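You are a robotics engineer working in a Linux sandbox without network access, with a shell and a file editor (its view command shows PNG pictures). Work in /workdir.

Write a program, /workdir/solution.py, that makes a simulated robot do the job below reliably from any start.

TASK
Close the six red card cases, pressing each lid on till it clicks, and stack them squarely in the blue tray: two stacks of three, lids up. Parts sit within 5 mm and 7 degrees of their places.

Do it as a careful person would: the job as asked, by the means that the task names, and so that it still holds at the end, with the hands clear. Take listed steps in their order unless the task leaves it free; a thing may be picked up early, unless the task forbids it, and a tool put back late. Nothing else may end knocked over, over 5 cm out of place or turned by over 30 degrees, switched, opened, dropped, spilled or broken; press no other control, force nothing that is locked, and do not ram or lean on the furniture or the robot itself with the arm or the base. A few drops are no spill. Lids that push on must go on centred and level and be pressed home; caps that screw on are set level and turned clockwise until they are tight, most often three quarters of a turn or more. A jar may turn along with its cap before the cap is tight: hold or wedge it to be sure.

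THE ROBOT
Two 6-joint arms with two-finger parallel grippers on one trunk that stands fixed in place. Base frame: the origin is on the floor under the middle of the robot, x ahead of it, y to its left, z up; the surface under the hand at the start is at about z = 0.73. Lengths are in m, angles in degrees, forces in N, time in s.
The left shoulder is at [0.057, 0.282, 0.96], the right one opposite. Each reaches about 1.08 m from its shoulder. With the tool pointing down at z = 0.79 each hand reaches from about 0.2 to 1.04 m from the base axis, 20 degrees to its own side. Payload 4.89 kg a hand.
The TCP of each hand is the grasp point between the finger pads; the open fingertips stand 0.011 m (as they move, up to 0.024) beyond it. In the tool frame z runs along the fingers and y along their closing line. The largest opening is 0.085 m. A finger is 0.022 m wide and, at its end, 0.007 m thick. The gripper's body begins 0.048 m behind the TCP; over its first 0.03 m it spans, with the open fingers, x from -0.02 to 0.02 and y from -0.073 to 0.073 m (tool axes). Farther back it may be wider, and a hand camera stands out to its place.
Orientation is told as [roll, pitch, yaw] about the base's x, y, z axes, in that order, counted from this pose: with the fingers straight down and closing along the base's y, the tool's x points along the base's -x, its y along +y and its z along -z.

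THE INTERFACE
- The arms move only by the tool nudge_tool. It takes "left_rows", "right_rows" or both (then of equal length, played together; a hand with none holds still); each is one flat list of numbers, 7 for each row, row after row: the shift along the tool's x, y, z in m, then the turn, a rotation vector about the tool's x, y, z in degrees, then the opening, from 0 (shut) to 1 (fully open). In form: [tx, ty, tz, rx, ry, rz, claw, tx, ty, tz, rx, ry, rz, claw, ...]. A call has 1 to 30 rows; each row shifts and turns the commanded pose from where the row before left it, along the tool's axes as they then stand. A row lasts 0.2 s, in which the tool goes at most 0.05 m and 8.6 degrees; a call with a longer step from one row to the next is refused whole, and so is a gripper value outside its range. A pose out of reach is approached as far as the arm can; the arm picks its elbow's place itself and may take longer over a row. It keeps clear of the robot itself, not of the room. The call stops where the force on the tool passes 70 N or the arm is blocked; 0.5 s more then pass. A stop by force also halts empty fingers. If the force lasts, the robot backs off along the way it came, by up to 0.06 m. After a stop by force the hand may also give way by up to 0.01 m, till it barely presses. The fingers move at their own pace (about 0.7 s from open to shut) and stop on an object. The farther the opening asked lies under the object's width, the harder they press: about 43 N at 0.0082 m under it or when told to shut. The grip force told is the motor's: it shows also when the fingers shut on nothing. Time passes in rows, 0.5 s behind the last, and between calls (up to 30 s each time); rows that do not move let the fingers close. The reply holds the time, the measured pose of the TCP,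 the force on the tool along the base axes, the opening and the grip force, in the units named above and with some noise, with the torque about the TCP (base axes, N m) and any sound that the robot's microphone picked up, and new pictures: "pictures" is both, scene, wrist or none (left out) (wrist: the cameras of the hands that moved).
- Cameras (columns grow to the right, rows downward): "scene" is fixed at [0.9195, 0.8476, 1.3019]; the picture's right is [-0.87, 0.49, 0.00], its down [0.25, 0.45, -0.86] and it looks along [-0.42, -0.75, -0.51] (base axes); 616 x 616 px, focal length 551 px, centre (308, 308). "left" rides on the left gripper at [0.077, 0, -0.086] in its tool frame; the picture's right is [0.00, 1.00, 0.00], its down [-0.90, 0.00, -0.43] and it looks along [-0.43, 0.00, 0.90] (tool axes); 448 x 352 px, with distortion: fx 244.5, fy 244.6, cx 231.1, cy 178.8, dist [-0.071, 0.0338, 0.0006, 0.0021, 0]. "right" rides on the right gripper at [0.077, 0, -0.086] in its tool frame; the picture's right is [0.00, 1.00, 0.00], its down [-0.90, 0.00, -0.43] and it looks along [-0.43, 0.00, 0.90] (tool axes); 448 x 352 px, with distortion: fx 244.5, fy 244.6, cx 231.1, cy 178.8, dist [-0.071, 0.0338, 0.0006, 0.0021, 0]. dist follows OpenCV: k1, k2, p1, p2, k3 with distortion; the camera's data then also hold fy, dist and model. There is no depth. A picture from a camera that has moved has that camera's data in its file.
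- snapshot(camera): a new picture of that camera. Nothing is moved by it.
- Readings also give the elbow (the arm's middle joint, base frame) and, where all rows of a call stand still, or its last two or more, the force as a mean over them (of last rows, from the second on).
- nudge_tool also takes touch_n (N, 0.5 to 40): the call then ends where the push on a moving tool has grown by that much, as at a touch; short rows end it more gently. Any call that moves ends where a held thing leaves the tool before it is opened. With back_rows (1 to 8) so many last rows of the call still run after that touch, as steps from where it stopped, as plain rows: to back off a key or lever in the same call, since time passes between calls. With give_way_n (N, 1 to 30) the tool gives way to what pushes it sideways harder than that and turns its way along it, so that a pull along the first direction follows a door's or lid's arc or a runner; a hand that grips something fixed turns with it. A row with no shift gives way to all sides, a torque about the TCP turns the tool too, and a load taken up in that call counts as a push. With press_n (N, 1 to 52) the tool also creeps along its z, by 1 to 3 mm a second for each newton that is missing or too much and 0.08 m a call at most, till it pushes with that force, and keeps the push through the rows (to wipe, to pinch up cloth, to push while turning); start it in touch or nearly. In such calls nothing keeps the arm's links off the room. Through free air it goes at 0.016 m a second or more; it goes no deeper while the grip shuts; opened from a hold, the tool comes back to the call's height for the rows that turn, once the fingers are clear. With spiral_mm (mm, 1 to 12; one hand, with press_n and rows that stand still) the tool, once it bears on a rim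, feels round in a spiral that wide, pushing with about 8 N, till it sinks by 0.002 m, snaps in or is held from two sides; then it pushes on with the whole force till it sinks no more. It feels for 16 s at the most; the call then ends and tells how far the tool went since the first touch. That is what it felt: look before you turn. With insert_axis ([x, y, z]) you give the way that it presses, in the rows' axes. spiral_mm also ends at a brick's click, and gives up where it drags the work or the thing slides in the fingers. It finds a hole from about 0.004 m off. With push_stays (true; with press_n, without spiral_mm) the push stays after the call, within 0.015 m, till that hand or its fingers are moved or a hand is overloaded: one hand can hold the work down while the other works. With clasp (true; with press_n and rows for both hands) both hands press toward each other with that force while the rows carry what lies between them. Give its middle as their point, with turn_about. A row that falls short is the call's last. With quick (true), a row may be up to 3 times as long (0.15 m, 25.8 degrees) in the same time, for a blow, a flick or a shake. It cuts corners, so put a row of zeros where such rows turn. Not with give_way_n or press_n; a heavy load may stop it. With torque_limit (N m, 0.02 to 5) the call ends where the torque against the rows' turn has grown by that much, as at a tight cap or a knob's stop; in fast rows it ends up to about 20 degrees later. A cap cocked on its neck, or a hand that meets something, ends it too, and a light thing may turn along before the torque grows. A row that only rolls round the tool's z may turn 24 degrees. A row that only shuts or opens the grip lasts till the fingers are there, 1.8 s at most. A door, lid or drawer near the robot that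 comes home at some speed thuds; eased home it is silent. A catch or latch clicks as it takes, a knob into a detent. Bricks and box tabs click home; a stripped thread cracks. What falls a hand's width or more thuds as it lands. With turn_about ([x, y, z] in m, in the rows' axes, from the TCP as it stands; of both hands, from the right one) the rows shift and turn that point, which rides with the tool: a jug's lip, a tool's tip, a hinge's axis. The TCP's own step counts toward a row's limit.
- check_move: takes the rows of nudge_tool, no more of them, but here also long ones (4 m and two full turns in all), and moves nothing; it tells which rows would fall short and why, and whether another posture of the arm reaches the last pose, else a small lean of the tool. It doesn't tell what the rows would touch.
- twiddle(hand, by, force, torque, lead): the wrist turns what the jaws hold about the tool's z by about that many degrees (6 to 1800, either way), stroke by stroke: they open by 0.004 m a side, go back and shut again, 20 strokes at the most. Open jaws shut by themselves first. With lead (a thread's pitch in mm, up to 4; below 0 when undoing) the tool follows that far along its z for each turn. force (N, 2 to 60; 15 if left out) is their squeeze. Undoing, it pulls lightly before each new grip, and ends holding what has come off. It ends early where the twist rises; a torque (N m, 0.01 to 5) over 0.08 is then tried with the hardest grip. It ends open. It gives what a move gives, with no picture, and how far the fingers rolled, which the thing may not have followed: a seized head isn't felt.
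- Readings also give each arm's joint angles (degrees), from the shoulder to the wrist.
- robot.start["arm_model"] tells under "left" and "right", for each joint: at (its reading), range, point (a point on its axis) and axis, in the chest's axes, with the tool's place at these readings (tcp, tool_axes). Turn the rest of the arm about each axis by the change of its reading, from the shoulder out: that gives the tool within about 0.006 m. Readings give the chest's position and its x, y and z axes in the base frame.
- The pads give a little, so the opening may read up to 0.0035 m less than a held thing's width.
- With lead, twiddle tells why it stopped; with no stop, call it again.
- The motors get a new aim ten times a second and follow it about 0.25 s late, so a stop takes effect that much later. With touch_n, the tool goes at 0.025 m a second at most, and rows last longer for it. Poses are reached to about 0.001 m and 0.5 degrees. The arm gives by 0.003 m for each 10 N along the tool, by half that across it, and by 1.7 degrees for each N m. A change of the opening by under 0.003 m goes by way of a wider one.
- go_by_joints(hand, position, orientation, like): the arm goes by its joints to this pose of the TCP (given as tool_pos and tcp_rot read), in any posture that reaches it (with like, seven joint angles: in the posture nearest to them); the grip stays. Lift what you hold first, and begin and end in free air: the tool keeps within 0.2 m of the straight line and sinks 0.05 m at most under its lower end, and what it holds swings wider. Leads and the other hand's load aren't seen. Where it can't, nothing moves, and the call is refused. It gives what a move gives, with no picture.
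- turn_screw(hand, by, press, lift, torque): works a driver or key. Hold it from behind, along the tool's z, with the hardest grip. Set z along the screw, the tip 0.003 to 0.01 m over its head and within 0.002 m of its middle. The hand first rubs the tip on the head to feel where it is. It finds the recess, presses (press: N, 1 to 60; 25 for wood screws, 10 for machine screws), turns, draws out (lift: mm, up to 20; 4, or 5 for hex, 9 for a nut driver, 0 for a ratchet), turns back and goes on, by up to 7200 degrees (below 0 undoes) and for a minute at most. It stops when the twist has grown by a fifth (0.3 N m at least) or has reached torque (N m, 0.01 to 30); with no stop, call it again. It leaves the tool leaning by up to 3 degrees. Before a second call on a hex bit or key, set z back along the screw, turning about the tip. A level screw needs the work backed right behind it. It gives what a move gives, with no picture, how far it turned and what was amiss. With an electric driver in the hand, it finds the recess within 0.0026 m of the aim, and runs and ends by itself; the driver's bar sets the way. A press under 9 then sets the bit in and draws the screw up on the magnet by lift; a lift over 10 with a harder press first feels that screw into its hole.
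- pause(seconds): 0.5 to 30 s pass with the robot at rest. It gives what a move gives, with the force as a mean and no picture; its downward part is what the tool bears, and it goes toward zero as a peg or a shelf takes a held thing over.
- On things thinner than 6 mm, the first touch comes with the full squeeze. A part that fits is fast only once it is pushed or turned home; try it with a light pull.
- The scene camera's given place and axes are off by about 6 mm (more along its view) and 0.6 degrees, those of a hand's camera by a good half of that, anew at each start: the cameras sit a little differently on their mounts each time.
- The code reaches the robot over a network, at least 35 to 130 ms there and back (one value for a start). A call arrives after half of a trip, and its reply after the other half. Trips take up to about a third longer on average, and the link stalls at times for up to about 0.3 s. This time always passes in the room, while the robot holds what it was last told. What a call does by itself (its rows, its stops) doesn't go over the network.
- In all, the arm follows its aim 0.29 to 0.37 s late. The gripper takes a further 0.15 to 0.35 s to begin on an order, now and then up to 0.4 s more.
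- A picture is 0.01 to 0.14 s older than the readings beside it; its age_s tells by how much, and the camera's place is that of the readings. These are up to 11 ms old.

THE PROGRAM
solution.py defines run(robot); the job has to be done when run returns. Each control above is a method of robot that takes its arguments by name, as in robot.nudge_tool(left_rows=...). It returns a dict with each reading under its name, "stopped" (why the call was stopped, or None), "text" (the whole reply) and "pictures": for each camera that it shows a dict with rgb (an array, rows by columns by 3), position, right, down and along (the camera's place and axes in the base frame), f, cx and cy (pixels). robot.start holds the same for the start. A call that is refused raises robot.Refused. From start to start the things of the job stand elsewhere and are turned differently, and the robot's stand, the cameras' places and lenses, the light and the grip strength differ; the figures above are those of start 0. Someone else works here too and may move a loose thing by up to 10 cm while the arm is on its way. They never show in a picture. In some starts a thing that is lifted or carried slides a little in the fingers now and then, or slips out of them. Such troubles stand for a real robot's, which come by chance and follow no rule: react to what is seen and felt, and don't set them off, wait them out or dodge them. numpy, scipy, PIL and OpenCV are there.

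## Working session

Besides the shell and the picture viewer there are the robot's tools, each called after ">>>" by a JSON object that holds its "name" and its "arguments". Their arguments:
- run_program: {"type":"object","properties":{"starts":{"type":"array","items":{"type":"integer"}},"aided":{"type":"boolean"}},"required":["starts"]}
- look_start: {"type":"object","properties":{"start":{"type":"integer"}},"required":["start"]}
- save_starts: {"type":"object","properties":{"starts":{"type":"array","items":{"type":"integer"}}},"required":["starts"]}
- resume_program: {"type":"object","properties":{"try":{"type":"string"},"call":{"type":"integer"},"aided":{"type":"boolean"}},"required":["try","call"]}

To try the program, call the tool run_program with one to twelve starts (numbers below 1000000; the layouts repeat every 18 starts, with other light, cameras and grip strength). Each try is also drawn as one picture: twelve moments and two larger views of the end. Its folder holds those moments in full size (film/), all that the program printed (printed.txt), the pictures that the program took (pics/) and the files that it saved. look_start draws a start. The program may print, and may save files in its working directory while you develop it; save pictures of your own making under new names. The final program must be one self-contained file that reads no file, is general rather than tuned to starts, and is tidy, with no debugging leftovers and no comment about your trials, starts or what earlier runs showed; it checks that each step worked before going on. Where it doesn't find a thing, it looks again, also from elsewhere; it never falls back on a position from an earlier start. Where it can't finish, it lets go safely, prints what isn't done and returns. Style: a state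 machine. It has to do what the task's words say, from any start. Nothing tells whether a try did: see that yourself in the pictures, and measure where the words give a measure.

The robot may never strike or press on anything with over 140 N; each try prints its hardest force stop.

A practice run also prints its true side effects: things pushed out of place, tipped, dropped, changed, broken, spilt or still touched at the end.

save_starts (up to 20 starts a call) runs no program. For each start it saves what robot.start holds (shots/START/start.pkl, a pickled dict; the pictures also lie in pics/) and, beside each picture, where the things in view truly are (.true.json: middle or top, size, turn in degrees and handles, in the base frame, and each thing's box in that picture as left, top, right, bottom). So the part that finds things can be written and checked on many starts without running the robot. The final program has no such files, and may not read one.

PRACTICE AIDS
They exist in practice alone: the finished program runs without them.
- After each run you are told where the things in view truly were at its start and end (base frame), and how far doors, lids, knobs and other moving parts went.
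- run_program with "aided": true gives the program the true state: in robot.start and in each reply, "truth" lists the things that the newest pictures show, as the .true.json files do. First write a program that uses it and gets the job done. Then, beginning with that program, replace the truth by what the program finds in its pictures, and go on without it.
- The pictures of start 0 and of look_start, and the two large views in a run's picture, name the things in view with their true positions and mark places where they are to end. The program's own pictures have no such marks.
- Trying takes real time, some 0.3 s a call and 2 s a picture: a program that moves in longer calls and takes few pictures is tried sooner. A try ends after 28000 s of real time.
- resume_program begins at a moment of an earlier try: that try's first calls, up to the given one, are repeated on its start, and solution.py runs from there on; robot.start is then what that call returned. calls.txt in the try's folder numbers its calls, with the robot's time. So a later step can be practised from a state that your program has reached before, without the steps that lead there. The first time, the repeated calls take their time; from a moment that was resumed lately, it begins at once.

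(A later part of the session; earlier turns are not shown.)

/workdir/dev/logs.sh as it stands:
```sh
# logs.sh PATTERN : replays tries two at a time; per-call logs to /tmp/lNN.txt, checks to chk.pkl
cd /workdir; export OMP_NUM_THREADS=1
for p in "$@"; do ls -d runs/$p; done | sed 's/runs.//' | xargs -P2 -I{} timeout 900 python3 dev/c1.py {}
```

>>> {"name": "run_program", "arguments": {"starts": [1001,2003,3005,4007,5009,6011,7012,8014,9016,10018,11020,12022], "aided": false}}

```text
start 1001: the program ran to its end; ended at 866 s after 463 calls; force stops 0; side effects: none; picture: runs/025_start1001/film.png
truly, at the start (base frame, m): red case base middle [0.769, 0.179, 0.753], turned 128.0 degrees; red case base middle [1.004, 0.222, 0.753], turned 42.0 degrees; red case base middle [0.969, 0.027, 0.753], turned -137.0 degrees; red case base middle [0.412, -0.21, 0.753], turned -138.0 degrees; red case base middle [0.627, -0.196, 0.753], turned -142.0 degrees; red case base middle [0.573, -0.369, 0.753], turned -133.0 degrees; red case lid middle [0.948, 0.356, 0.752], turned 58.0 degrees; red case lid middle [0.892, 0.109, 0.753], turned 47.0 degrees; red case lid middle [1.083, 0.14, 0.753], turned -133.0 degrees; red case lid middle [0.524, -0.097, 0.753], turned -133.0 degrees; red case lid middle [0.492, -0.29, 0.753], turned -138.0 degrees; red case lid middle [0.668, 0.056, 0.753], turned 147.0 degrees; stacking tray middle [0.78, -0.066, 0.749], turned -135.0 degrees; closing kit board middle [0.752, -0.038, 0.748], turned -135.0 degrees
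truly, at the end (base frame, m): red case base middle [0.821, -0.025, 0.759], turned 135.0 degrees; red case base middle [0.82, -0.024, 0.784], turned 135.0 degrees; red case base middle [0.738, -0.106, 0.759], turned -45.0 degrees; red case base middle [0.821, -0.025, 0.809], turned -45.0 degrees; red case base middle [0.737, -0.106, 0.784], turned -45.0 degrees; red case base middle [0.739, -0.106, 0.809], turned -45.0 degrees; red case lid middle [0.737, -0.106, 0.787], turned 135.0 degrees; red case lid middle [0.82, -0.024, 0.787], turned 135.0 degrees; red case lid middle [0.738, -0.106, 0.762], turned -45.0 degrees; red case lid middle [0.739, -0.106, 0.812], turned -45.0 degrees; red case lid middle [0.821, -0.025, 0.812], turned -45.0 degrees; red case lid middle [0.821, -0.025, 0.762], turned 135.0 degrees
PICK: the upturned lid is not where it was
Done: six closed cases stand in the tray, in two stacks of three.

start 2003: the program ran to its end; ended at 672 s after 373 calls; force stops 0; side effects: none; picture: runs/025_start2003/film.png
truly, at the start (base frame, m): red case base middle [0.681, 0.197, 0.753], turned 90.0 degrees; red case base middle [0.813, 0.396, 0.753], turned 85.0 degrees; red case base middle [0.832, 0.206, 0.753], turned 161.0 degrees; red case base middle [0.664, -0.333, 0.753], turned -175.0 degrees; red case base middle [0.804, -0.198, 0.753], turned 94.0 degrees; red case base middle [0.916, -0.355, 0.753], turned -88.0 degrees; red case lid middle [0.686, 0.449, 0.752], turned -113.0 degrees; red case lid middle [0.674, 0.018, 0.753], turned 135.0 degrees; red case lid middle [0.917, 0.365, 0.753], turned -88.0 degrees; red case lid middle [0.666, -0.134, 0.753], turned -8.0 degrees; red case lid middle [0.803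, -0.357, 0.753], turned -93.0 degrees; red case lid middle [0.918, -0.195, 0.753], turned 88.0 degrees; closing kit board middle [0.808, 0.005, 0.748], turned -90.0 degrees
truly, at the end (base frame, m): red case base middle [0.848, 0.062, 0.759], turned 0.0 degrees; red case base middle [0.847, 0.063, 0.784], turned 0.0 degrees; red case base middle [0.848, 0.063, 0.809], turned -1.0 degrees; red case base middle [0.848, -0.052, 0.784], turned -180.0 degrees; red case base middle [0.849, -0.053, 0.809], turned 0.0 degrees; red case lid middle [0.848, 0.062, 0.762], turned -180.0 degrees; red case lid middle [0.848, 0.063, 0.812], turned 0.0 degrees; red case lid middle [0.848, -0.052, 0.787], turned -180.0 degrees; red case lid middle [0.849, -0.053, 0.812], turned 0.0 degrees; red case lid middle [0.847, 0.063, 0.787], turned 0.0 degrees; red case lid middle [0.849, -0.052, 0.762], turned -180.0 degrees; reject base with a missing corner middle [0.52, 0.71, 0.861], turned 98.0 degrees
Done: six closed cases stand in the tray, in two stacks of three.

start 3005: the program ran to its end; ended at 784 s after 449 calls; force stops 0; side effects: none; picture: runs/025_start3005/film.png
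truly, at the start (base frame, m): red case base middle [0.629, 0.193, 0.753], turned 103.0 degrees; red case base middle [0.747, 0.487, 0.753], turned -90.0 degrees; red case base middle [0.866, 0.255, 0.753], turned -92.0 degrees; red case base middle [0.614, -0.373, 0.753], turned -92.0 degrees; red case base middle [0.754, -0.148, 0.753], turned 94.0 degrees; red case base middle [0.866, -0.305, 0.753], turned -88.0 degrees; red case lid middle [0.618, 0.378, 0.753], turned 59.0 degrees; red case lid middle [0.753, 0.258, 0.753], turned 92.0 degrees; red case lid middle [0.867, 0.415, 0.753], turned -88.0 degrees; red case lid middle [0.639, -0.148, 0.753], turned -88.0 degrees; red case lid middle [0.753, -0.307, 0.753], turned -93.0 degrees; red case lid middle [0.868, -0.145, 0.753], turned 88.0 degrees; closing kit board middle [0.758, 0.055, 0.748], turned -90.0 degrees; stacking tray middle [0.798, 0.055, 0.749], turned -90.0 degrees
truly, at the end (base frame, m): red case base middle [0.799, 0.113, 0.759], turned 0.0 degrees; red case base middle [0.799, 0.114, 0.809], turned 180.0 degrees; red case base middle [0.8, 0.113, 0.784], turned 180.0 degrees; red case base middle [0.8, -0.003, 0.759], turned -180.0 degrees; red case base middle [0.798, -0.004, 0.784], turned 180.0 degrees; red case base middle [0.799, -0.002, 0.809], turned 0.0 degrees; red case lid middle [0.799, 0.114, 0.812], turned 0.0 degrees; red case lid middle [0.799, 0.113, 0.762], turned 0.0 degrees; red case lid middle [0.798, -0.004, 0.787], turned 0.0 degrees; red case lid middle [0.8, -0.003, 0.762], turned 180.0 degrees; red case lid middle [0.8, 0.113, 0.787], turned 0.0 degrees; red case lid middle [0.799, -0.002, 0.812], turned 180.0 degrees; reject base with a missing corner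 middle [0.47, 0.76, 0.861], turned 98.0 degrees; ribbed case lid middle [0.32, 0.79, 0.864], turned -7.0 degrees; card case middle [0.32, 0.79, 0.861], turned -7.0 degrees
CLOSE: the lid is no longer held as it was taken
Done: six closed cases stand in the tray, in two stacks of three.

start 4007: the program ran to its end; ended at 836 s after 472 calls; force stops 0; side effects: none; picture: runs/025_start4007/film.png
truly, at the start (base frame, m): red case base middle [0.769, 0.179, 0.753], turned 128.0 degrees; red case base middle [1.004, 0.222, 0.753], turned 42.0 degrees; red case base middle [0.969, 0.027, 0.753], turned -137.0 degrees; red case base middle [0.412, -0.21, 0.753], turned -138.0 degrees; red case base middle [0.627, -0.196, 0.753], turned -142.0 degrees; red case base middle [0.573, -0.369, 0.753], turned -133.0 degrees; red case lid middle [0.948, 0.356, 0.752], turned 58.0 degrees; red case lid middle [0.892, 0.109, 0.753], turned 47.0 degrees; red case lid middle [1.083, 0.14, 0.753], turned -133.0 degrees; red case lid middle [0.524, -0.097, 0.753], turned -133.0 degrees; red case lid middle [0.492, -0.29, 0.753], turned -138.0 degrees; red case lid middle [0.668, 0.056, 0.753], turned 147.0 degrees; stacking tray middle [0.78, -0.066, 0.749], turned -135.0 degrees; closing kit board middle [0.752, -0.038, 0.748], turned -135.0 degrees
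truly, at the end (base frame, m): red case base middle [0.82, -0.026, 0.784], turned 135.0 degrees; red case base middle [0.82, -0.025, 0.759], turned 135.0 degrees; red case base middle [0.74, -0.107, 0.759], turned 135.0 degrees; red case base middle [0.821, -0.024, 0.809], turned -45.0 degrees; red case base middle [0.741, -0.109, 0.784], turned -45.0 degrees; red case base middle [0.74, -0.108, 0.809], turned -45.0 degrees; red case lid middle [0.82, -0.025, 0.762], turned 135.0 degrees; red case lid middle [0.82, -0.026, 0.787], turned 135.0 degrees; red case lid middle [0.74, -0.107, 0.762], turned 135.0 degrees; red case lid middle [0.74, -0.108, 0.812], turned -45.0 degrees; red case lid middle [0.741, -0.109, 0.787], turned -45.0 degrees; red case lid middle [0.821, -0.024, 0.812], turned 135.0 degrees
CLOSE: the lid is no longer held as it was taken
Done: six closed cases stand in the tray, in two stacks of three.

start 5009: the program ran to its end; ended at 661 s after 371 calls; force stops 0; side effects: none; picture: runs/025_start5009/film.png
truly, at the start (base frame, m): red case base middle [0.681, 0.197, 0.753], turned 90.0 degrees; red case base middle [0.813, 0.396, 0.753], turned 85.0 degrees; red case base middle [0.832, 0.206, 0.753], turned 161.0 degrees; red case base middle [0.664, -0.333, 0.753], turned -175.0 degrees; red case base middle [0.804, -0.198, 0.753], turned 94.0 degrees; red case base middle [0.916, -0.355, 0.753], turned -88.0 degrees; red case lid middle [0.686, 0.449, 0.752], turned -113.0 degrees; red case lid middle [0.674, 0.018, 0.753], turned 135.0 degrees; red case lid middle [0.917, 0.365, 0.753], turned -88.0 degrees; red case lid middle [0.666, -0.134, 0.753], turned -8.0 degrees; red case lid middle [0.803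, -0.357, 0.753], turned -93.0 degrees; red case lid middle [0.918, -0.195, 0.753], turned 88.0 degrees; closing kit board middle [0.808, 0.005, 0.748], turned -90.0 degrees; stacking tray middle [0.848, 0.005, 0.749], turned -90.0 degrees; reject base with a missing corner middle [0.52, 0.71, 0.861], turned 98.0 degrees
truly, at the end (base frame, m): red case base middle [0.849, 0.062, 0.759], turned 0.0 degrees; red case base middle [0.849, 0.063, 0.784], turned 0.0 degrees; red case base middle [0.851, 0.064, 0.809], turned 0.0 degrees; red case base middle [0.848, -0.055, 0.784], turned -179.0 degrees; red case base middle [0.848, -0.053, 0.809], turned 0.0 degrees; red case lid middle [0.849, 0.062, 0.762], turned -180.0 degrees; red case lid middle [0.848, -0.055, 0.762], turned -180.0 degrees; red case lid middle [0.848, -0.055, 0.787], turned -180.0 degrees; red case lid middle [0.851, 0.064, 0.812], turned -180.0 degrees; red case lid middle [0.849, 0.063, 0.787], turned 180.0 degrees; red case lid middle [0.848, -0.053, 0.812], turned -180.0 degrees; ribbed case lid middle [0.37, 0.74, 0.864], turned -7.0 degrees; card case middle [0.37, 0.74, 0.861], turned -7.0 degrees
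Done: six closed cases stand in the tray, in two stacks of three.

start 6011: the program ran to its end; ended at 784 s after 441 calls; force stops 0; side effects: none; picture: runs/025_start6011/film.png
truly, at the start (base frame, m): red case base middle [0.629, 0.193, 0.753], turned 103.0 degrees; red case base middle [0.747, 0.487, 0.753], turned -90.0 degrees; red case base middle [0.866, 0.255, 0.753], turned -92.0 degrees; red case base middle [0.614, -0.373, 0.753], turned -92.0 degrees; red case base middle [0.754, -0.148, 0.753], turned 94.0 degrees; red case base middle [0.866, -0.305, 0.753], turned -88.0 degrees; red case lid middle [0.618, 0.378, 0.753], turned 59.0 degrees; red case lid middle [0.753, 0.258, 0.753], turned 92.0 degrees; red case lid middle [0.867, 0.415, 0.753], turned -88.0 degrees; red case lid middle [0.639, -0.148, 0.753], turned -88.0 degrees; red case lid middle [0.753, -0.307, 0.753], turned -93.0 degrees; red case lid middle [0.868, -0.145, 0.753], turned 88.0 degrees; closing kit board middle [0.758, 0.055, 0.748], turned -90.0 degrees
truly, at the end (base frame, m): red case base middle [0.799, 0.113, 0.759], turned 0.0 degrees; red case base middle [0.798, -0.003, 0.809], turned 0.0 degrees; red case base middle [0.799, 0.112, 0.784], turned 180.0 degrees; red case base middle [0.799, -0.002, 0.784], turned -180.0 degrees; red case base middle [0.798, -0.003, 0.759], turned -180.0 degrees; red case base middle [0.8, 0.113, 0.809], turned 0.0 degrees; red case lid middle [0.799, 0.113, 0.762], turned 0.0 degrees; red case lid middle [0.799, 0.112, 0.787], turned 0.0 degrees; red case lid middle [0.798, -0.003, 0.762], turned -180.0 degrees; red case lid middle [0.799, -0.002, 0.787], turned -180.0 degrees; red case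 lid middle [0.8, 0.113, 0.812], turned -180.0 degrees; red case lid middle [0.798, -0.003, 0.812], turned -180.0 degrees; reject base with a missing corner middle [0.47, 0.76, 0.861], turned 98.0 degrees; ribbed case lid middle [0.32, 0.79, 0.864], turned -7.0 degrees; card case middle [0.32, 0.79, 0.861], turned -7.0 degrees
HAND_OVER: the upturned lid slipped out of the right hand
Done: six closed cases stand in the tray, in two stacks of three.

start 7012: the program ran to its end; ended at 641 s after 374 calls; force stops 0; side effects: none; picture: runs/025_start7012/film.png
truly, at the start (base frame, m): red case base middle [0.625, 0.243, 0.753], turned 99.0 degrees; red case base middle [0.753, 0.367, 0.753], turned 87.0 degrees; red case base middle [0.866, 0.205, 0.753], turned -92.0 degrees; red case base middle [0.64, -0.357, 0.753], turned -93.0 degrees; red case base middle [0.734, -0.2, 0.753], turned 117.0 degrees; red case base middle [0.866, -0.355, 0.753], turned -88.0 degrees; red case lid middle [0.618, 0.407, 0.753], turned -75.0 degrees; red case lid middle [0.753, 0.208, 0.753], turned 92.0 degrees; red case lid middle [0.867, 0.365, 0.753], turned -88.0 degrees; red case lid middle [0.594, -0.178, 0.753], turned 91.0 degrees; red case lid middle [0.753, -0.357, 0.753], turned -93.0 degrees; red case lid middle [0.868, -0.195, 0.753], turned 88.0 degrees; closing kit board middle [0.758, 0.005, 0.748], turned -90.0 degrees; stacking tray middle [0.798, 0.005, 0.749], turned -90.0 degrees
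truly, at the end (base frame, m): red case base middle [0.797, 0.064, 0.759], turned 0.0 degrees; red case base middle [0.797, 0.064, 0.809], turned 0.0 degrees; red case base middle [0.798, 0.065, 0.784], turned -180.0 degrees; red case base middle [0.799, -0.052, 0.784], turned 0.0 degrees; red case base middle [0.8, -0.052, 0.809], turned -1.0 degrees; red case lid middle [0.797, 0.064, 0.812], turned 180.0 degrees; red case lid middle [0.797, 0.064, 0.762], turned 0.0 degrees; red case lid middle [0.799, -0.051, 0.762], turned 180.0 degrees; red case lid middle [0.799, -0.052, 0.787], turned 180.0 degrees; red case lid middle [0.798, 0.065, 0.787], turned -180.0 degrees; red case lid middle [0.8, -0.052, 0.812], turned 180.0 degrees
Done: six closed cases stand in the tray, in two stacks of three.

start 8014: the program ran to its end; ended at 905 s after 549 calls; force stops 0; side effects: none; picture: runs/025_start8014/film.png
truly, at the start (base frame, m): red case base middle [0.573, 0.033, 0.753], turned -50.0 degrees; red case base middle [0.703, 0.417, 0.753], turned 87.0 degrees; red case base middle [0.816, 0.255, 0.753], turned -92.0 degrees; red case base middle [0.59, -0.307, 0.753], turned -93.0 degrees; red case base middle [0.704, -0.148, 0.753], turned 94.0 degrees; red case base middle [0.816, -0.305, 0.753], turned -88.0 degrees; red case lid middle [0.574, 0.333, 0.753], turned 160.0 degrees; red case lid middle [0.703, 0.258, 0.753], turned 92.0 degrees; red case lid middle [0.817, 0.415, 0.753], turned -88.0 degrees; red case lid middle [0.569, -0.147, 0.753], turned -53.0 degrees; red case lid middle [0.703, -0.307, 0.753], turned -93.0 degrees; red case lid middle [0.818, -0.145, 0.753], turned 88.0 degrees; stacking tray middle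 [0.748, 0.055, 0.749], turned -90.0 degrees; closing kit board middle [0.708, 0.055, 0.748], turned -90.0 degrees
truly, at the end (base frame, m): red case base middle [0.75, 0.113, 0.784], turned 0.0 degrees; red case base middle [0.749, 0.113, 0.759], turned 179.0 degrees; red case base middle [0.748, 0.113, 0.809], turned 180.0 degrees; red case base middle [0.75, -0.001, 0.784], turned -180.0 degrees; red case base middle [0.749, -0.003, 0.809], turned 1.0 degrees; red case lid middle [0.75, 0.113, 0.787], turned 0.0 degrees; red case lid middle [0.749, -0.002, 0.762], turned 0.0 degrees; red case lid middle [0.749, -0.003, 0.812], turned -180.0 degrees; red case lid middle [0.748, 0.113, 0.812], turned 180.0 degrees; red case lid middle [0.749, 0.113, 0.762], turned -1.0 degrees; red case lid middle [0.75, -0.001, 0.787], turned -180.0 degrees; reject base with a missing corner middle [0.42, 0.76, 0.861], turned 98.0 degrees; ribbed case lid middle [0.27, 0.79, 0.864], turned -7.0 degrees; card case middle [0.27, 0.79, 0.861], turned -7.0 degrees
CLOSE: the lid is no longer held as it was taken
CLOSE: the lid is no longer held as it was taken
STACK: the case is no longer held as it was taken
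Done: six closed cases stand in the tray, in two stacks of three.

start 9016: the program ran to its end; ended at 939 s after 503 calls; force stops 0; side effects: none; picture: runs/025_start9016/film.png
truly, at the start (base frame, m): red case base middle [0.741, 0.21, 0.753], turned -87.0 degrees; red case base middle [0.853, 0.367, 0.753], turned 87.0 degrees; red case base middle [0.966, 0.205, 0.753], turned -92.0 degrees; red case base middle [0.74, -0.357, 0.753], turned -93.0 degrees; red case base middle [0.87, -0.202, 0.753], turned 112.0 degrees; red case base middle [0.966, -0.355, 0.753], turned -88.0 degrees; red case lid middle [0.738, 0.367, 0.753], turned -92.0 degrees; red case lid middle [0.853, 0.208, 0.753], turned 92.0 degrees; red case lid middle [0.967, 0.365, 0.753], turned -88.0 degrees; red case lid middle [0.739, -0.198, 0.753], turned -88.0 degrees; red case lid middle [0.853, -0.357, 0.753], turned -93.0 degrees; red case lid middle [0.735, -0.048, 0.753], turned -94.0 degrees; closing kit board middle [0.858, 0.005, 0.748], turned -90.0 degrees
truly, at the end (base frame, m): red case base middle [0.896, 0.062, 0.784], turned -179.0 degrees; red case base middle [0.897, 0.061, 0.759], turned 1.0 degrees; red case base middle [0.897, -0.056, 0.784], turned 1.0 degrees; red case base middle [0.898, -0.056, 0.809], turned 1.0 degrees; red case base middle [0.897, 0.062, 0.809], turned 1.0 degrees; red case lid middle [0.897, 0.061, 0.762], turned -179.0 degrees; red case lid middle [0.896, 0.062, 0.787], turned 1.0 degrees; red case lid middle [0.899, -0.055, 0.762], turned 1.0 degrees; red case lid middle [0.898, -0.056, 0.812], turned 1.0 degrees; red case lid middle [0.897, -0.056, 0.787], turned 1.0 degrees; red case lid middle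 [0.897, 0.062, 0.812], turned 2.0 degrees
HAND_OVER: the lid is not where the other hand should hold it
CLOSE: the lid slipped out of the left hand
Done: six closed cases stand in the tray, in two stacks of three.

start 10018: the program ran to its end; ended at 1014 s after 547 calls; force stops 0; side effects: batch lid on the floor; picture: runs/025_start10018/film.png
truly, at the start (base frame, m): red case base middle [0.625, 0.243, 0.753], turned 99.0 degrees; red case base middle [0.753, 0.367, 0.753], turned 87.0 degrees; red case base middle [0.866, 0.205, 0.753], turned -92.0 degrees; red case base middle [0.64, -0.357, 0.753], turned -93.0 degrees; red case base middle [0.734, -0.2, 0.753], turned 117.0 degrees; red case base middle [0.866, -0.355, 0.753], turned -88.0 degrees; red case lid middle [0.618, 0.407, 0.753], turned -75.0 degrees; red case lid middle [0.753, 0.208, 0.753], turned 92.0 degrees; red case lid middle [0.867, 0.365, 0.753], turned -88.0 degrees; red case lid middle [0.594, -0.178, 0.753], turned 91.0 degrees; red case lid middle [0.753, -0.357, 0.753], turned -93.0 degrees; red case lid middle [0.868, -0.195, 0.753], turned 88.0 degrees; closing kit board middle [0.758, 0.005, 0.748], turned -90.0 degrees; stacking tray middle [0.798, 0.005, 0.749], turned -90.0 degrees
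truly, at the end (base frame, m): red case base middle [0.799, 0.064, 0.784], turned 0.0 degrees; red case base middle [0.799, 0.064, 0.809], turned 0.0 degrees; red case base middle [0.799, 0.064, 0.759], turned -180.0 degrees; red case base middle [0.8, -0.052, 0.759], turned 0.0 degrees; red case base middle [0.706, -0.189, 0.753], turned 118.0 degrees; red case base middle [0.799, -0.052, 0.784], turned 0.0 degrees; red case lid middle [0.799, 0.064, 0.762], turned -180.0 degrees; red case lid middle [0.799, 0.064, 0.787], turned 0.0 degrees; red case lid middle [0.8, -0.052, 0.762], turned -180.0 degrees; red case lid middle [0.391, -0.183, 0.011], turned 131.0 degrees; red case lid middle [0.799, 0.064, 0.812], turned 0.0 degrees; red case lid middle [0.799, -0.052, 0.787], turned -180.0 degrees; reject base with a missing corner middle [0.47, 0.71, 0.861], turned 98.0 degrees; ribbed case lid middle [0.32, 0.74, 0.864], turned -7.0 degrees; card case middle [0.32, 0.74, 0.861], turned -7.0 degrees
CLOSE: the base is not where it was
SLIDE: the lid is not where it was
SURVEY: the parts that show do not add up to six cases
SURVEY: the parts that show do not add up to six cases
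CLOSE: the lid is no longer held as it was taken
Not done: 1 cases are not stacked, and 1 of them are not closed.

start 11020: the program ran to its end; ended at 695 s after 383 calls; force stops 0; side effects: none; picture: runs/025_start11020/film.png
truly, at the start (base frame, m): red case base middle [0.573, 0.033, 0.753], turned -50.0 degrees; red case base middle [0.703, 0.417, 0.753], turned 87.0 degrees; red case base middle [0.816, 0.255, 0.753], turned -92.0 degrees; red case base middle [0.59, -0.307, 0.753], turned -93.0 degrees; red case base middle [0.704, -0.148, 0.753], turned 94.0 degrees; red case base middle [0.816, -0.305, 0.753], turned -88.0 degrees; red case lid middle [0.574, 0.333, 0.753], turned 160.0 degrees; red case lid middle [0.703, 0.258, 0.753], turned 92.0 degrees; red case lid middle [0.817, 0.415, 0.753], turned -88.0 degrees; red case lid middle [0.569, -0.147, 0.753], turned -53.0 degrees; red case lid middle [0.703, -0.307, 0.753], turned -93.0 degrees; red case lid middle [0.818, -0.145, 0.753], turned 88.0 degrees; stacking tray middle [0.748, 0.055, 0.749], turned -90.0 degrees; closing kit board middle [0.708, 0.055, 0.748], turned -90.0 degrees
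truly, at the end (base frame, m): red case base middle [0.747, 0.112, 0.809], turned 0.0 degrees; red case base middle [0.746, 0.112, 0.784], turned 180.0 degrees; red case base middle [0.747, -0.004, 0.784], turned 0.0 degrees; red case base middle [0.747, 0.112, 0.759], turned 180.0 degrees; red case base middle [0.747, -0.004, 0.809], turned 0.0 degrees; red case lid middle [0.746, -0.003, 0.762], turned -180.0 degrees; red case lid middle [0.747, 0.112, 0.812], turned 0.0 degrees; red case lid middle [0.747, 0.112, 0.762], turned 180.0 degrees; red case lid middle [0.747, -0.004, 0.787], turned 0.0 degrees; red case lid middle [0.746, 0.112, 0.787], turned 180.0 degrees; red case lid middle [0.747, -0.004, 0.812], turned -180.0 degrees; reject base with a missing corner middle [0.42, 0.76, 0.861], turned 98.0 degrees; ribbed case lid middle [0.27, 0.79, 0.864], turned -7.0 degrees; card case middle [0.27, 0.79, 0.861], turned -7.0 degrees
CLOSE: the lid is no longer held as it was taken
Done: six closed cases stand in the tray, in two stacks of three.

start 12022: the program ran to its end; ended at 743 s after 429 calls; force stops 0; side effects: none; picture: runs/025_start12022/film.png
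truly, at the start (base frame, m): red case base middle [0.741, 0.21, 0.753], turned -87.0 degrees; red case base middle [0.853, 0.367, 0.753], turned 87.0 degrees; red case base middle [0.966, 0.205, 0.753], turned -92.0 degrees; red case base middle [0.74, -0.357, 0.753], turned -93.0 degrees; red case base middle [0.87, -0.202, 0.753], turned 112.0 degrees; red case base middle [0.966, -0.355, 0.753], turned -88.0 degrees; red case lid middle [0.738, 0.367, 0.753], turned -92.0 degrees; red case lid middle [0.853, 0.208, 0.753], turned 92.0 degrees; red case lid middle [0.967, 0.365, 0.753], turned -88.0 degrees; red case lid middle [0.739, -0.198, 0.753], turned -88.0 degrees; red case lid middle [0.853, -0.357, 0.753], turned -93.0 degrees; red case lid middle [0.735, -0.048, 0.753], turned -94.0 degrees
truly, at the end (base frame, m): red case base middle [0.896, 0.062, 0.784], turned 180.0 degrees; red case base middle [0.898, 0.064, 0.809], turned 0.0 degrees; red case base middle [0.898, 0.063, 0.759], turned 180.0 degrees; red case base middle [0.897, -0.054, 0.784], turned 0.0 degrees; red case base middle [0.897, -0.053, 0.809], turned 1.0 degrees; red case lid middle [0.898, 0.064, 0.812], turned 180.0 degrees; red case lid middle [0.898, 0.063, 0.762], turned 0.0 degrees; red case lid middle [0.897, -0.053, 0.812], turned 1.0 degrees; red case lid middle [0.897, -0.054, 0.787], turned 0.0 degrees; red case lid middle [0.896, 0.062, 0.787], turned 180.0 degrees; red case lid middle [0.897, -0.054, 0.762], turned 0.0 degrees
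Done: six closed cases stand in the tray, in two stacks of three.
```

```bash
cd /workdir && cp -r src /tmp/src_025 && sh dev/logs.sh '025_start10018' '025_start9016' && grep -n '>>' /tmp/l10018.txt /tmp/l9016.txt; cat dev/sh.sh dev/v.py; grep heard /tmp/l10018.txt | cut -c1-220
```

```text
/tmp/l10018.txt:87:   >> 77 CLOSE: the base is not where it was
/tmp/l10018.txt:130:   >> 112 SLIDE: the lid is not where it was
/tmp/l10018.txt:160:   >> 134 SURVEY: the parts that show do not add up to six cases
/tmp/l10018.txt:189:   >> 155 SURVEY: the parts that show do not add up to six cases
/tmp/l10018.txt:241:   >> 199 CLOSE: the lid is no longer held as it was taken
/tmp/l10018.txt:618:   >> 546 Not done: 1 cases are not stacked, and 1 of them are not closed.
/tmp/l9016.txt:78:   >> 68 HAND_OVER: the lid is not where the other hand should hold it
/tmp/l9016.txt:335:   >> 317 CLOSE: the lid slipped out of the left hand
/tmp/l9016.txt:536:   >> 502 Done: six closed cases stand in the tray, in two stacks of three.
awk -v a=$2 -v b=$3 '{n=($1==">>")?$2:$1} n>=a && n<=b' /tmp/l$1.txt | sed 's/changed by as much as was asked/TOUCH/; s/  */ /g; s/<genexpr>.//; s/recover.empty_hands.put_[a-z_]*/rec/' | cut -c1-${4:-150}
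# show recorded pictures: RUN:i ...
exec(open('/workdir/dev/lib.py').read())
ims=[]; D={}
for spec in sys.argv[2:]:
    run,i=spec.split(':')
    if run not in D: D[run]=pickle.load(open(f'/workdir/runs/{run}/rec.pkl','rb'))
    rep=D[run]['log'][int(i)][2]; p,=rep['pictures'].values(); im=np.uint8(255*(cv2.imdecode(p['rgb'],1)/255)**.7); cv2.putText(im,spec[-6:],(2,14),0,.5,(255,255,0)); ims.append(im)
save(ims,int(sys.argv[1]))
113 recover/empty_hands l 2 t 221.2 [ 581.5 -177.8  868.6] err [ 0.2  0.8 -0.1] F [-0.2 -0.1 -0.4] T [0.01, -0.03, -0.02] 0.0851  heard: thud, thud
246 close/feel l 9 t 503.9 [752.6 365.0 762.2] err [ 0.4 -0.7  3.0] F [-0.2 -0.8 -0.2] T [0.01, 0.02, 0.01] 0.0802  9 (left):  changed by as much as was asked;  heard: snap
269 close/push_home l 7 t 543.6 [623.8 243.4 763.7] err [0.4 0.3 4.3] F [-2.7  1.4 10.7] T [-0.01, 0.1, 0.0] 0.0802  heard: snap
293 close/push_home r 7 t 587.2 [ 858.3 -354.4  761.3] err [0.1 0.3 4.0] F [-2.3 -0.8  6.1] T [0.25, 0.1, 0.02] 0.08  heard: snap
326 press/feel r 22 t 643.0 [ 640.7 -355.1  790.9] err [ 0.7  0.9 14.4] F [-0.7  0.0  2.1] T [-0.01, -0.02, -0.01] 0.0  20 (right):  changed by as much as was asked;  heard: snap
367 close/feel l 10 t 710.7 [856.5 203.9 760.3] err [-0.3  0.2  3.0] F [0.3 0.5 0.4] T [-0.1, -0.05, -0.03] 0.0798  10 (left):  changed by as much as was asked;  heard: snap
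```

View /workdir/runs/025_start10018/film.png

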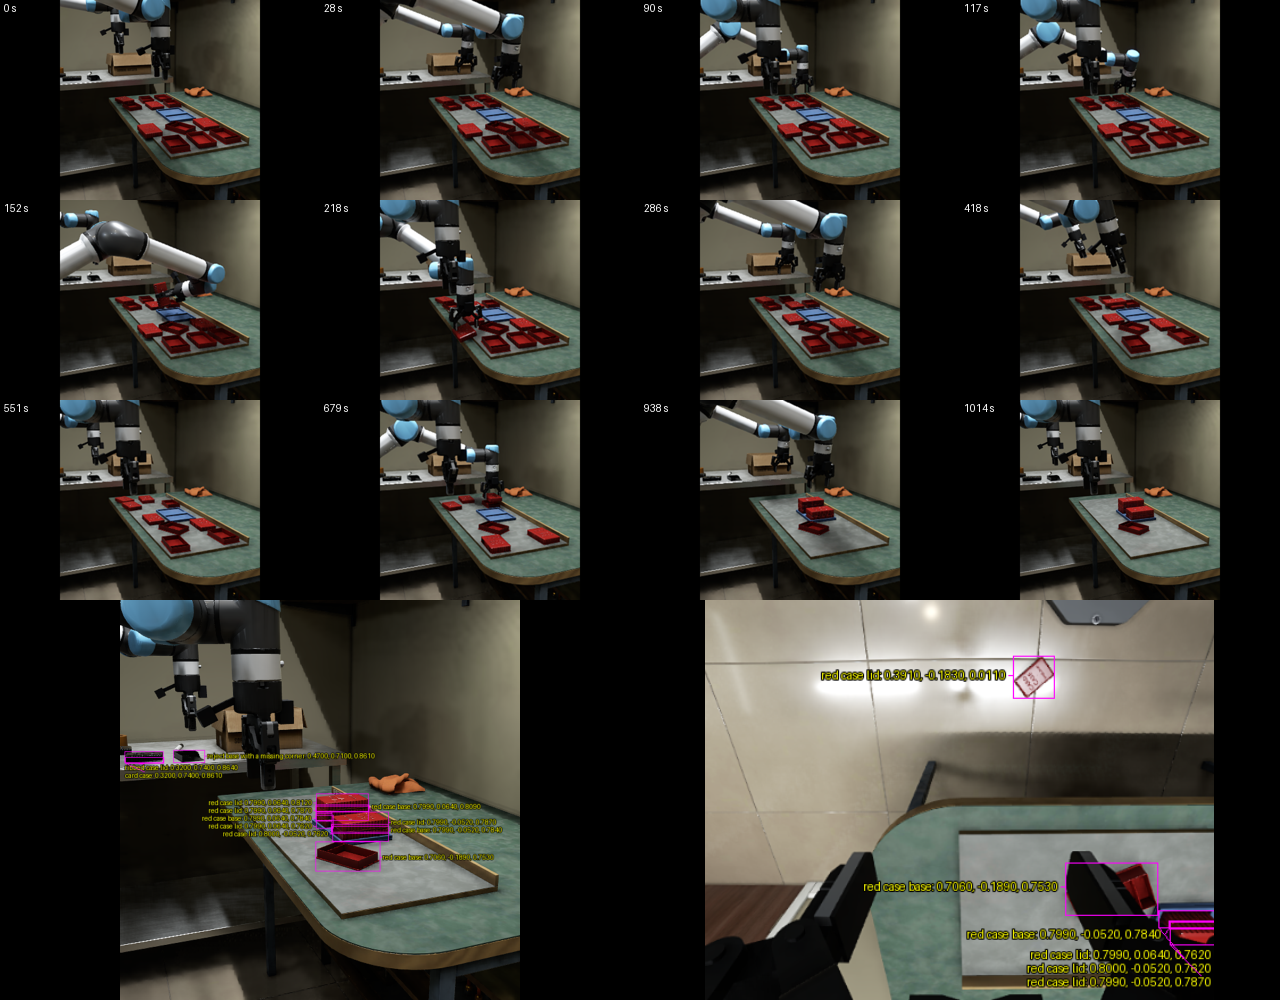

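```bash
cd /workdir && sh dev/sh.sh 10018 66 114 170; python dev/v.py 3 025_start10018:77 025_start10018:103 025_start10018:104 025_start10018:112 2>&1 | tail -1; grep -n ' pic ' /tmp/l10018.txt | awk '$1+0>0' | sed -n 20,45p | cut -c1-80 | tr '\n' ';'
```

```text
66 hand_over/straddle/settle r 2 t 137.0 [744.7 -17.7 872.6] err [0.4 0.8 0.4] F [ 0.6 1.0 -0.2] T [0.01, -0.01, 0.01] 0.0851 
67 hand_over/straddle/settle r 2 t 138.3 [744.7 -17.7 872.7] err [0.4 0.8 0.5] F [-0.3 0.1 0.2] T [0.01, 0.03, 0.03] 0.0851 
68 hand_over/straddle/settle r 2 t 139.5 [744.3 -18.7 873.0] err [ 0.0 -0.2 0.8] F [0.0 1.2 0.3] T [0.0, -0.03, 0.04] 0.0851 
69 hand_over/straddle/feel r 18 t 143.9 [729.9 5.2 865.1] err [-0.8 0.6 1.1] F [-0.8 0.7 0.1] T [0.0, 0.0, 0.02] 0.0851 
70 hand_over/take/grip r 1 t 146.0 [729.7 4.9 865.1] err [-0.4 -0.1 0.3] F [-3.4 -1.8 0.7] T [-0.18, -0.22, 0.16] 0.0801 
71 hand_over/release/grip l 1 t 147.8 [717.3 26.2 897.7] err [ 0.1 1.2 -0.9] F [-0.5 -0.1 0.1] T [0.04, 0.02, -0.01] 0.0851 
72 hand_over l 2 t 149.1 [678.5 91.4 919.3] err [ 0.1 -1.2 0.5] F [0.5 0.1 0.7] T [0.0, 0.0, 0.0] 0.0851 
73 hand_over/park l 12 t 152.3 [ 450.2 418.0 1001.2] err [ 0.2 -2.0 1.2] F [ 0.0 -0.3 0.6] T [-0.01, 0.06, -0.01] 0.0851 
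74 close/sight r 11 t 155.3 [ 794.5 -315.5 805.4] err [-1.0 0.8 -0.2] F [ 0.2 -0.3 0.0] T [-0.02, 0.0, 0.04] 0.0801 
75 close/sight/look pic right
76 close/sight r 5 t 157.4 [ 746.0 -223.9 806.1] err [-0.6 -1.3 0.5] F [ 0.6 0.3 -0.7] T [-0.01, 0.02, 0.04] 0.0801 
77 close/sight/look pic right
 >> 77 CLOSE: the base is not where it was
78 rec/lower r 6 t 159.9 [659.5 -33.6 809.2] err [-1.2 -0.0 -1.4] F [ 0.3 -0.5 0.6] T [0.0, 0.01, 0.02] 0.0801 
79 rec/lower/settle r 2 t 161.3 [661.8 -34.6 796.8] err [ 1.1 -1.0 0.2] F [ 0.0 -0.3 0.0] T [0.02, 0.02, -0.03] 0.0801 
80 rec/lower/settle r 2 t 162.6 [661.0 -33.1 796.8] err [0.3 0.5 0.2] F [ 0.3 0.5 -0.6] T [-0.03, -0.01, 0.02] 0.0801 
81 rec/lower/feel r 28 t 168.7 [660.6 -32.0 758.0] err [-0.1 1.6 6.4] F [ 0.6 -0.1 1.5] T [-0.15, 0.03, 0.03] 0.0801 27 (right): TOUCH; 
82 rec/let_go/release/grip r 1 t 170.1 [660.6 -32.1 758.1] err [ 0.0 -0.1 0.1] F [-0.8 -0.4 0.0] T [0.0, -0.01, 0.02] 0.0854 
83 rec/let_go r 2 t 171.3 [660.0 -33.1 804.2] err [-0.6 -1.0 -0.9] F [-0.3 0.0 0.0] T [-0.02, 0.0, 0.0] 0.0854 
84 survey/look_around/look_with_both l 14 t 175.0 [ 579.8 411.1 1042.9] err [-2.2 2.3 0.7] F [0.4 0.8 0.6] T [0.01, 0.01, 0.01] 0.0851 
84 survey/look_around/look_with_both r 14 t 175.0 [ 602.1 -168.2 1040.4] err [ 0.8 -0.2 1.6] F [ 0.3 -0.2 0.4] T [0.02, 0.02, -0.01] 0.0854 
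85 survey/look_around/look_with_both/look pic left
86 survey/look_around/look_with_both/look pic right
87 survey/look_around/look_with_both l 6 t 177.4 [ 590.1 277.8 1039.4] err [ 1.0 -2.3 -1.5] F [-0.6 -0.3 0.2] T [0.0, 0.0, 0.0] 0.0851 
87 survey/look_around/look_with_both r 6 t 177.4 [ 586.5 -302.9 1040.8] err [-1.1 0.4 -0.5] F [-0.6 0.1 0.5] T [0.03, -0.06, 0.03] 0.0854 
88 survey/look_around/look_with_both/look pic left
89 survey/look_around/look_with_both/look pic right
90 survey/look_around/look_with_both l 6 t 179.8 [ 604.8 142.8 1038.2] err [ 0.7 -0.2 -0.0] F [-0.3 -0.4 0.0] T [0.05, 0.0, 0.0] 0.0851 
90 survey/look_around/look_with_both r 6 t 179.8 [ 583.7 -432.0 1041.1] err [ 0.7 -0.8 -1.1] F [-0.1 -0.8 -0.3] T [-0.04, 0.01, -0.01] 0.0854 
91 survey/look_around/look_with_both/look pic left
92 survey/look_around/look_with_both/look pic right
93 survey/look_around/look_with_both l 13 t 183.6 [722.9 94.0 942.2] err [ 1.1 0.8 -0.7] F [-0.1 -0.6 0.4] T [0.03, -0.01, -0.03] 0.0851 
93 survey/look_around/look_with_both r 13 t 183.6 [ 722.4 -227.0 942.9] err [ 0.3 -0.2 0.0] F [-0.1 -0.2 -0.1] T [-0.02, -0.01, -0.01] 0.0854 
94 survey/look_around/look_with_both/look pic left
95 survey/look_around/look_with_both/look pic right
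96 survey/look_around/look_with_both l 7 t 186.2 [722.1 312.3 941.4] err [ 0.6 -0.9 -1.5] F [-0.2 -0.4 0.0] T [-0.04, 0.01, 0.0] 0.0851 
96 survey/look_around/look_with_both r 7 t 186.2 [721.3 -6.0 943.8] err [-0.6 0.8 0.9] F [ 0.3 0.2 -0.1] T [-0.01, -0.01, -0.02] 0.0854 
97 survey/look_around/look_with_both/look pic left
98 survey/look_around/look_with_both/look pic right
99 survey/look_around/look_with_both l 22 t 191.8 [722.2 326.2 944.6] err [ 0.7 -0.4 1.7] F [-0.2 -0.7 -0.3] T [-0.02, 0.01, 0.01] 0.0851 
99 survey/look_around/look_with_both r 22 t 191.8 [ 722.0 -234.6 943.5] err [-0.1 -1.2 0.6] F [ 0.9 -0.2 0.0] T [0.01, 0.0, 0.0] 0.0854 
100 survey/look_around/look_with_both/look pic left
101 survey/look_around/look_with_both/look pic right
102 survey/look_around/look_with_both l 8 t 194.5 [721.0 87.4 941.8] err [-0.8 0.8 -1.1] F [ 0.4 -0.3 0.0] T [-0.02, 0.01, 0.01] 0.0851 
102 survey/look_around/look_with_both r 8 t 194.5 [ 724.0 -472.4 943.2] err [1.6 1.0 0.3] F [-0.1 -0.6 0.4] T [0.0, 0.03, -0.01] 0.0854 
103 survey/look_around/look_with_both/look pic left
104 survey/look_around/look_with_both/look pic right
105 slide/hover/park r 10 t 206.7 [ 448.7 -419.2 998.7] err [-1.3 0.8 -1.3] F [0.0 0.0 0.1] T [-0.02, 0.01, -0.02] 0.0854 
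106 slide/hover/travel l 10 t 209.5 [ 595.2 -176.8 819.7] err [1.1 0.2 1.5] F [0.2 0.5 0.2] T [0.01, -0.01, -0.01] 0.0851 
107 slide/hover/look pic left
108 slide/straddle/settle l 2 t 210.9 [ 593.5 -179.0 798.7] err [-0.1 -0.7 -0.5] F [ 0.1 0.9 -0.2] T [-0.02, 0.04, 0.02] 0.0851 
109 slide/straddle/feel l 18 t 215.3 [ 592.3 -179.6 771.8] err [-1.3 -1.3 0.6] F [-0.5 0.5 -0.5] T [0.01, -0.01, 0.02] 0.0851 
110 slide/feel l 10 t 218.2 [ 578.2 -178.4 771.8] err [-0.4 0.2 0.6] F [ 0.9 -0.2 -0.1] T [-0.02, 0.03, -0.01] 0.0851 
111 slide l 4 t 219.8 [ 581.1 -178.5 818.9] err [-0.5 0.1 0.7] F [-0.6 0.0 0.1] T [0.01, 0.0, 0.01] 0.0851 
112 slide/look pic left
 >> 112 SLIDE: the lid is not where it was
113 recover/empty_hands l 2 t 221.2 [ 581.5 -177.8 868.6] err [ 0.2 0.8 -0.1] F [-0.2 -0.1 -0.4] T [0.01, -0.03, -0.02] 0.0851 heard: thud, thud
114 survey/look_around/look_with_both l 17 t 225.5 [ 597.7 446.5 1041.8] err [ 3.3 0.1 -0.3] F [0.4 0.5 0.5] T [0.0, -0.01, 0.01] 0.0851 
114 survey/look_around/look_with_both r 17 t 225.5 [ 618.5 -124.0 1039.9] err [0.8 0.9 1.8] F [ 0.6 -0.1 0.6] T [0.03, 0.01, 0.02] 0.0854 
47:38 slide/look pic right;50:41 slide/hover/look pic left;57:48 slide/look pic left;59:50 slide/hover/look pic left;64:55 slide/look pic left;66:57 pick/hover/look pic left;74:65 hand_over/look pic right;84:75 close/sight/look pic right;86:77 close/sight/look pic right;96:85 survey/look_around/look_with_both/look pic left;97:86 survey/look_around/look_with_both/look pic right;100:88 survey/look_around/look_with_both/look pic left;101:89 survey/look_around/look_with_both/look pic right;104:91 survey/look_around/look_with_both/look pic left;105:92 survey/look_around/look_with_both/look pic right;108:94 survey/look_around/look_with_both/look pic left;109:95 survey/look_around/look_with_both/look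 pic right;112:97 survey/look_around/look_with_both/look pic left;113:98 survey/look_around/look_with_both/look pic right;116:100 survey/look_around/look_with_both/look pic left;117:101 survey/look_around/look_with_both/look pic right;120:103 survey/look_around/look_with_both/look pic left;121:104 survey/look_around/look_with_both/look pic right;124:107 slide/hover/look pic left;129:112 slide/look pic left;134:115 survey/look_around/look_with_both/look pic left;
```

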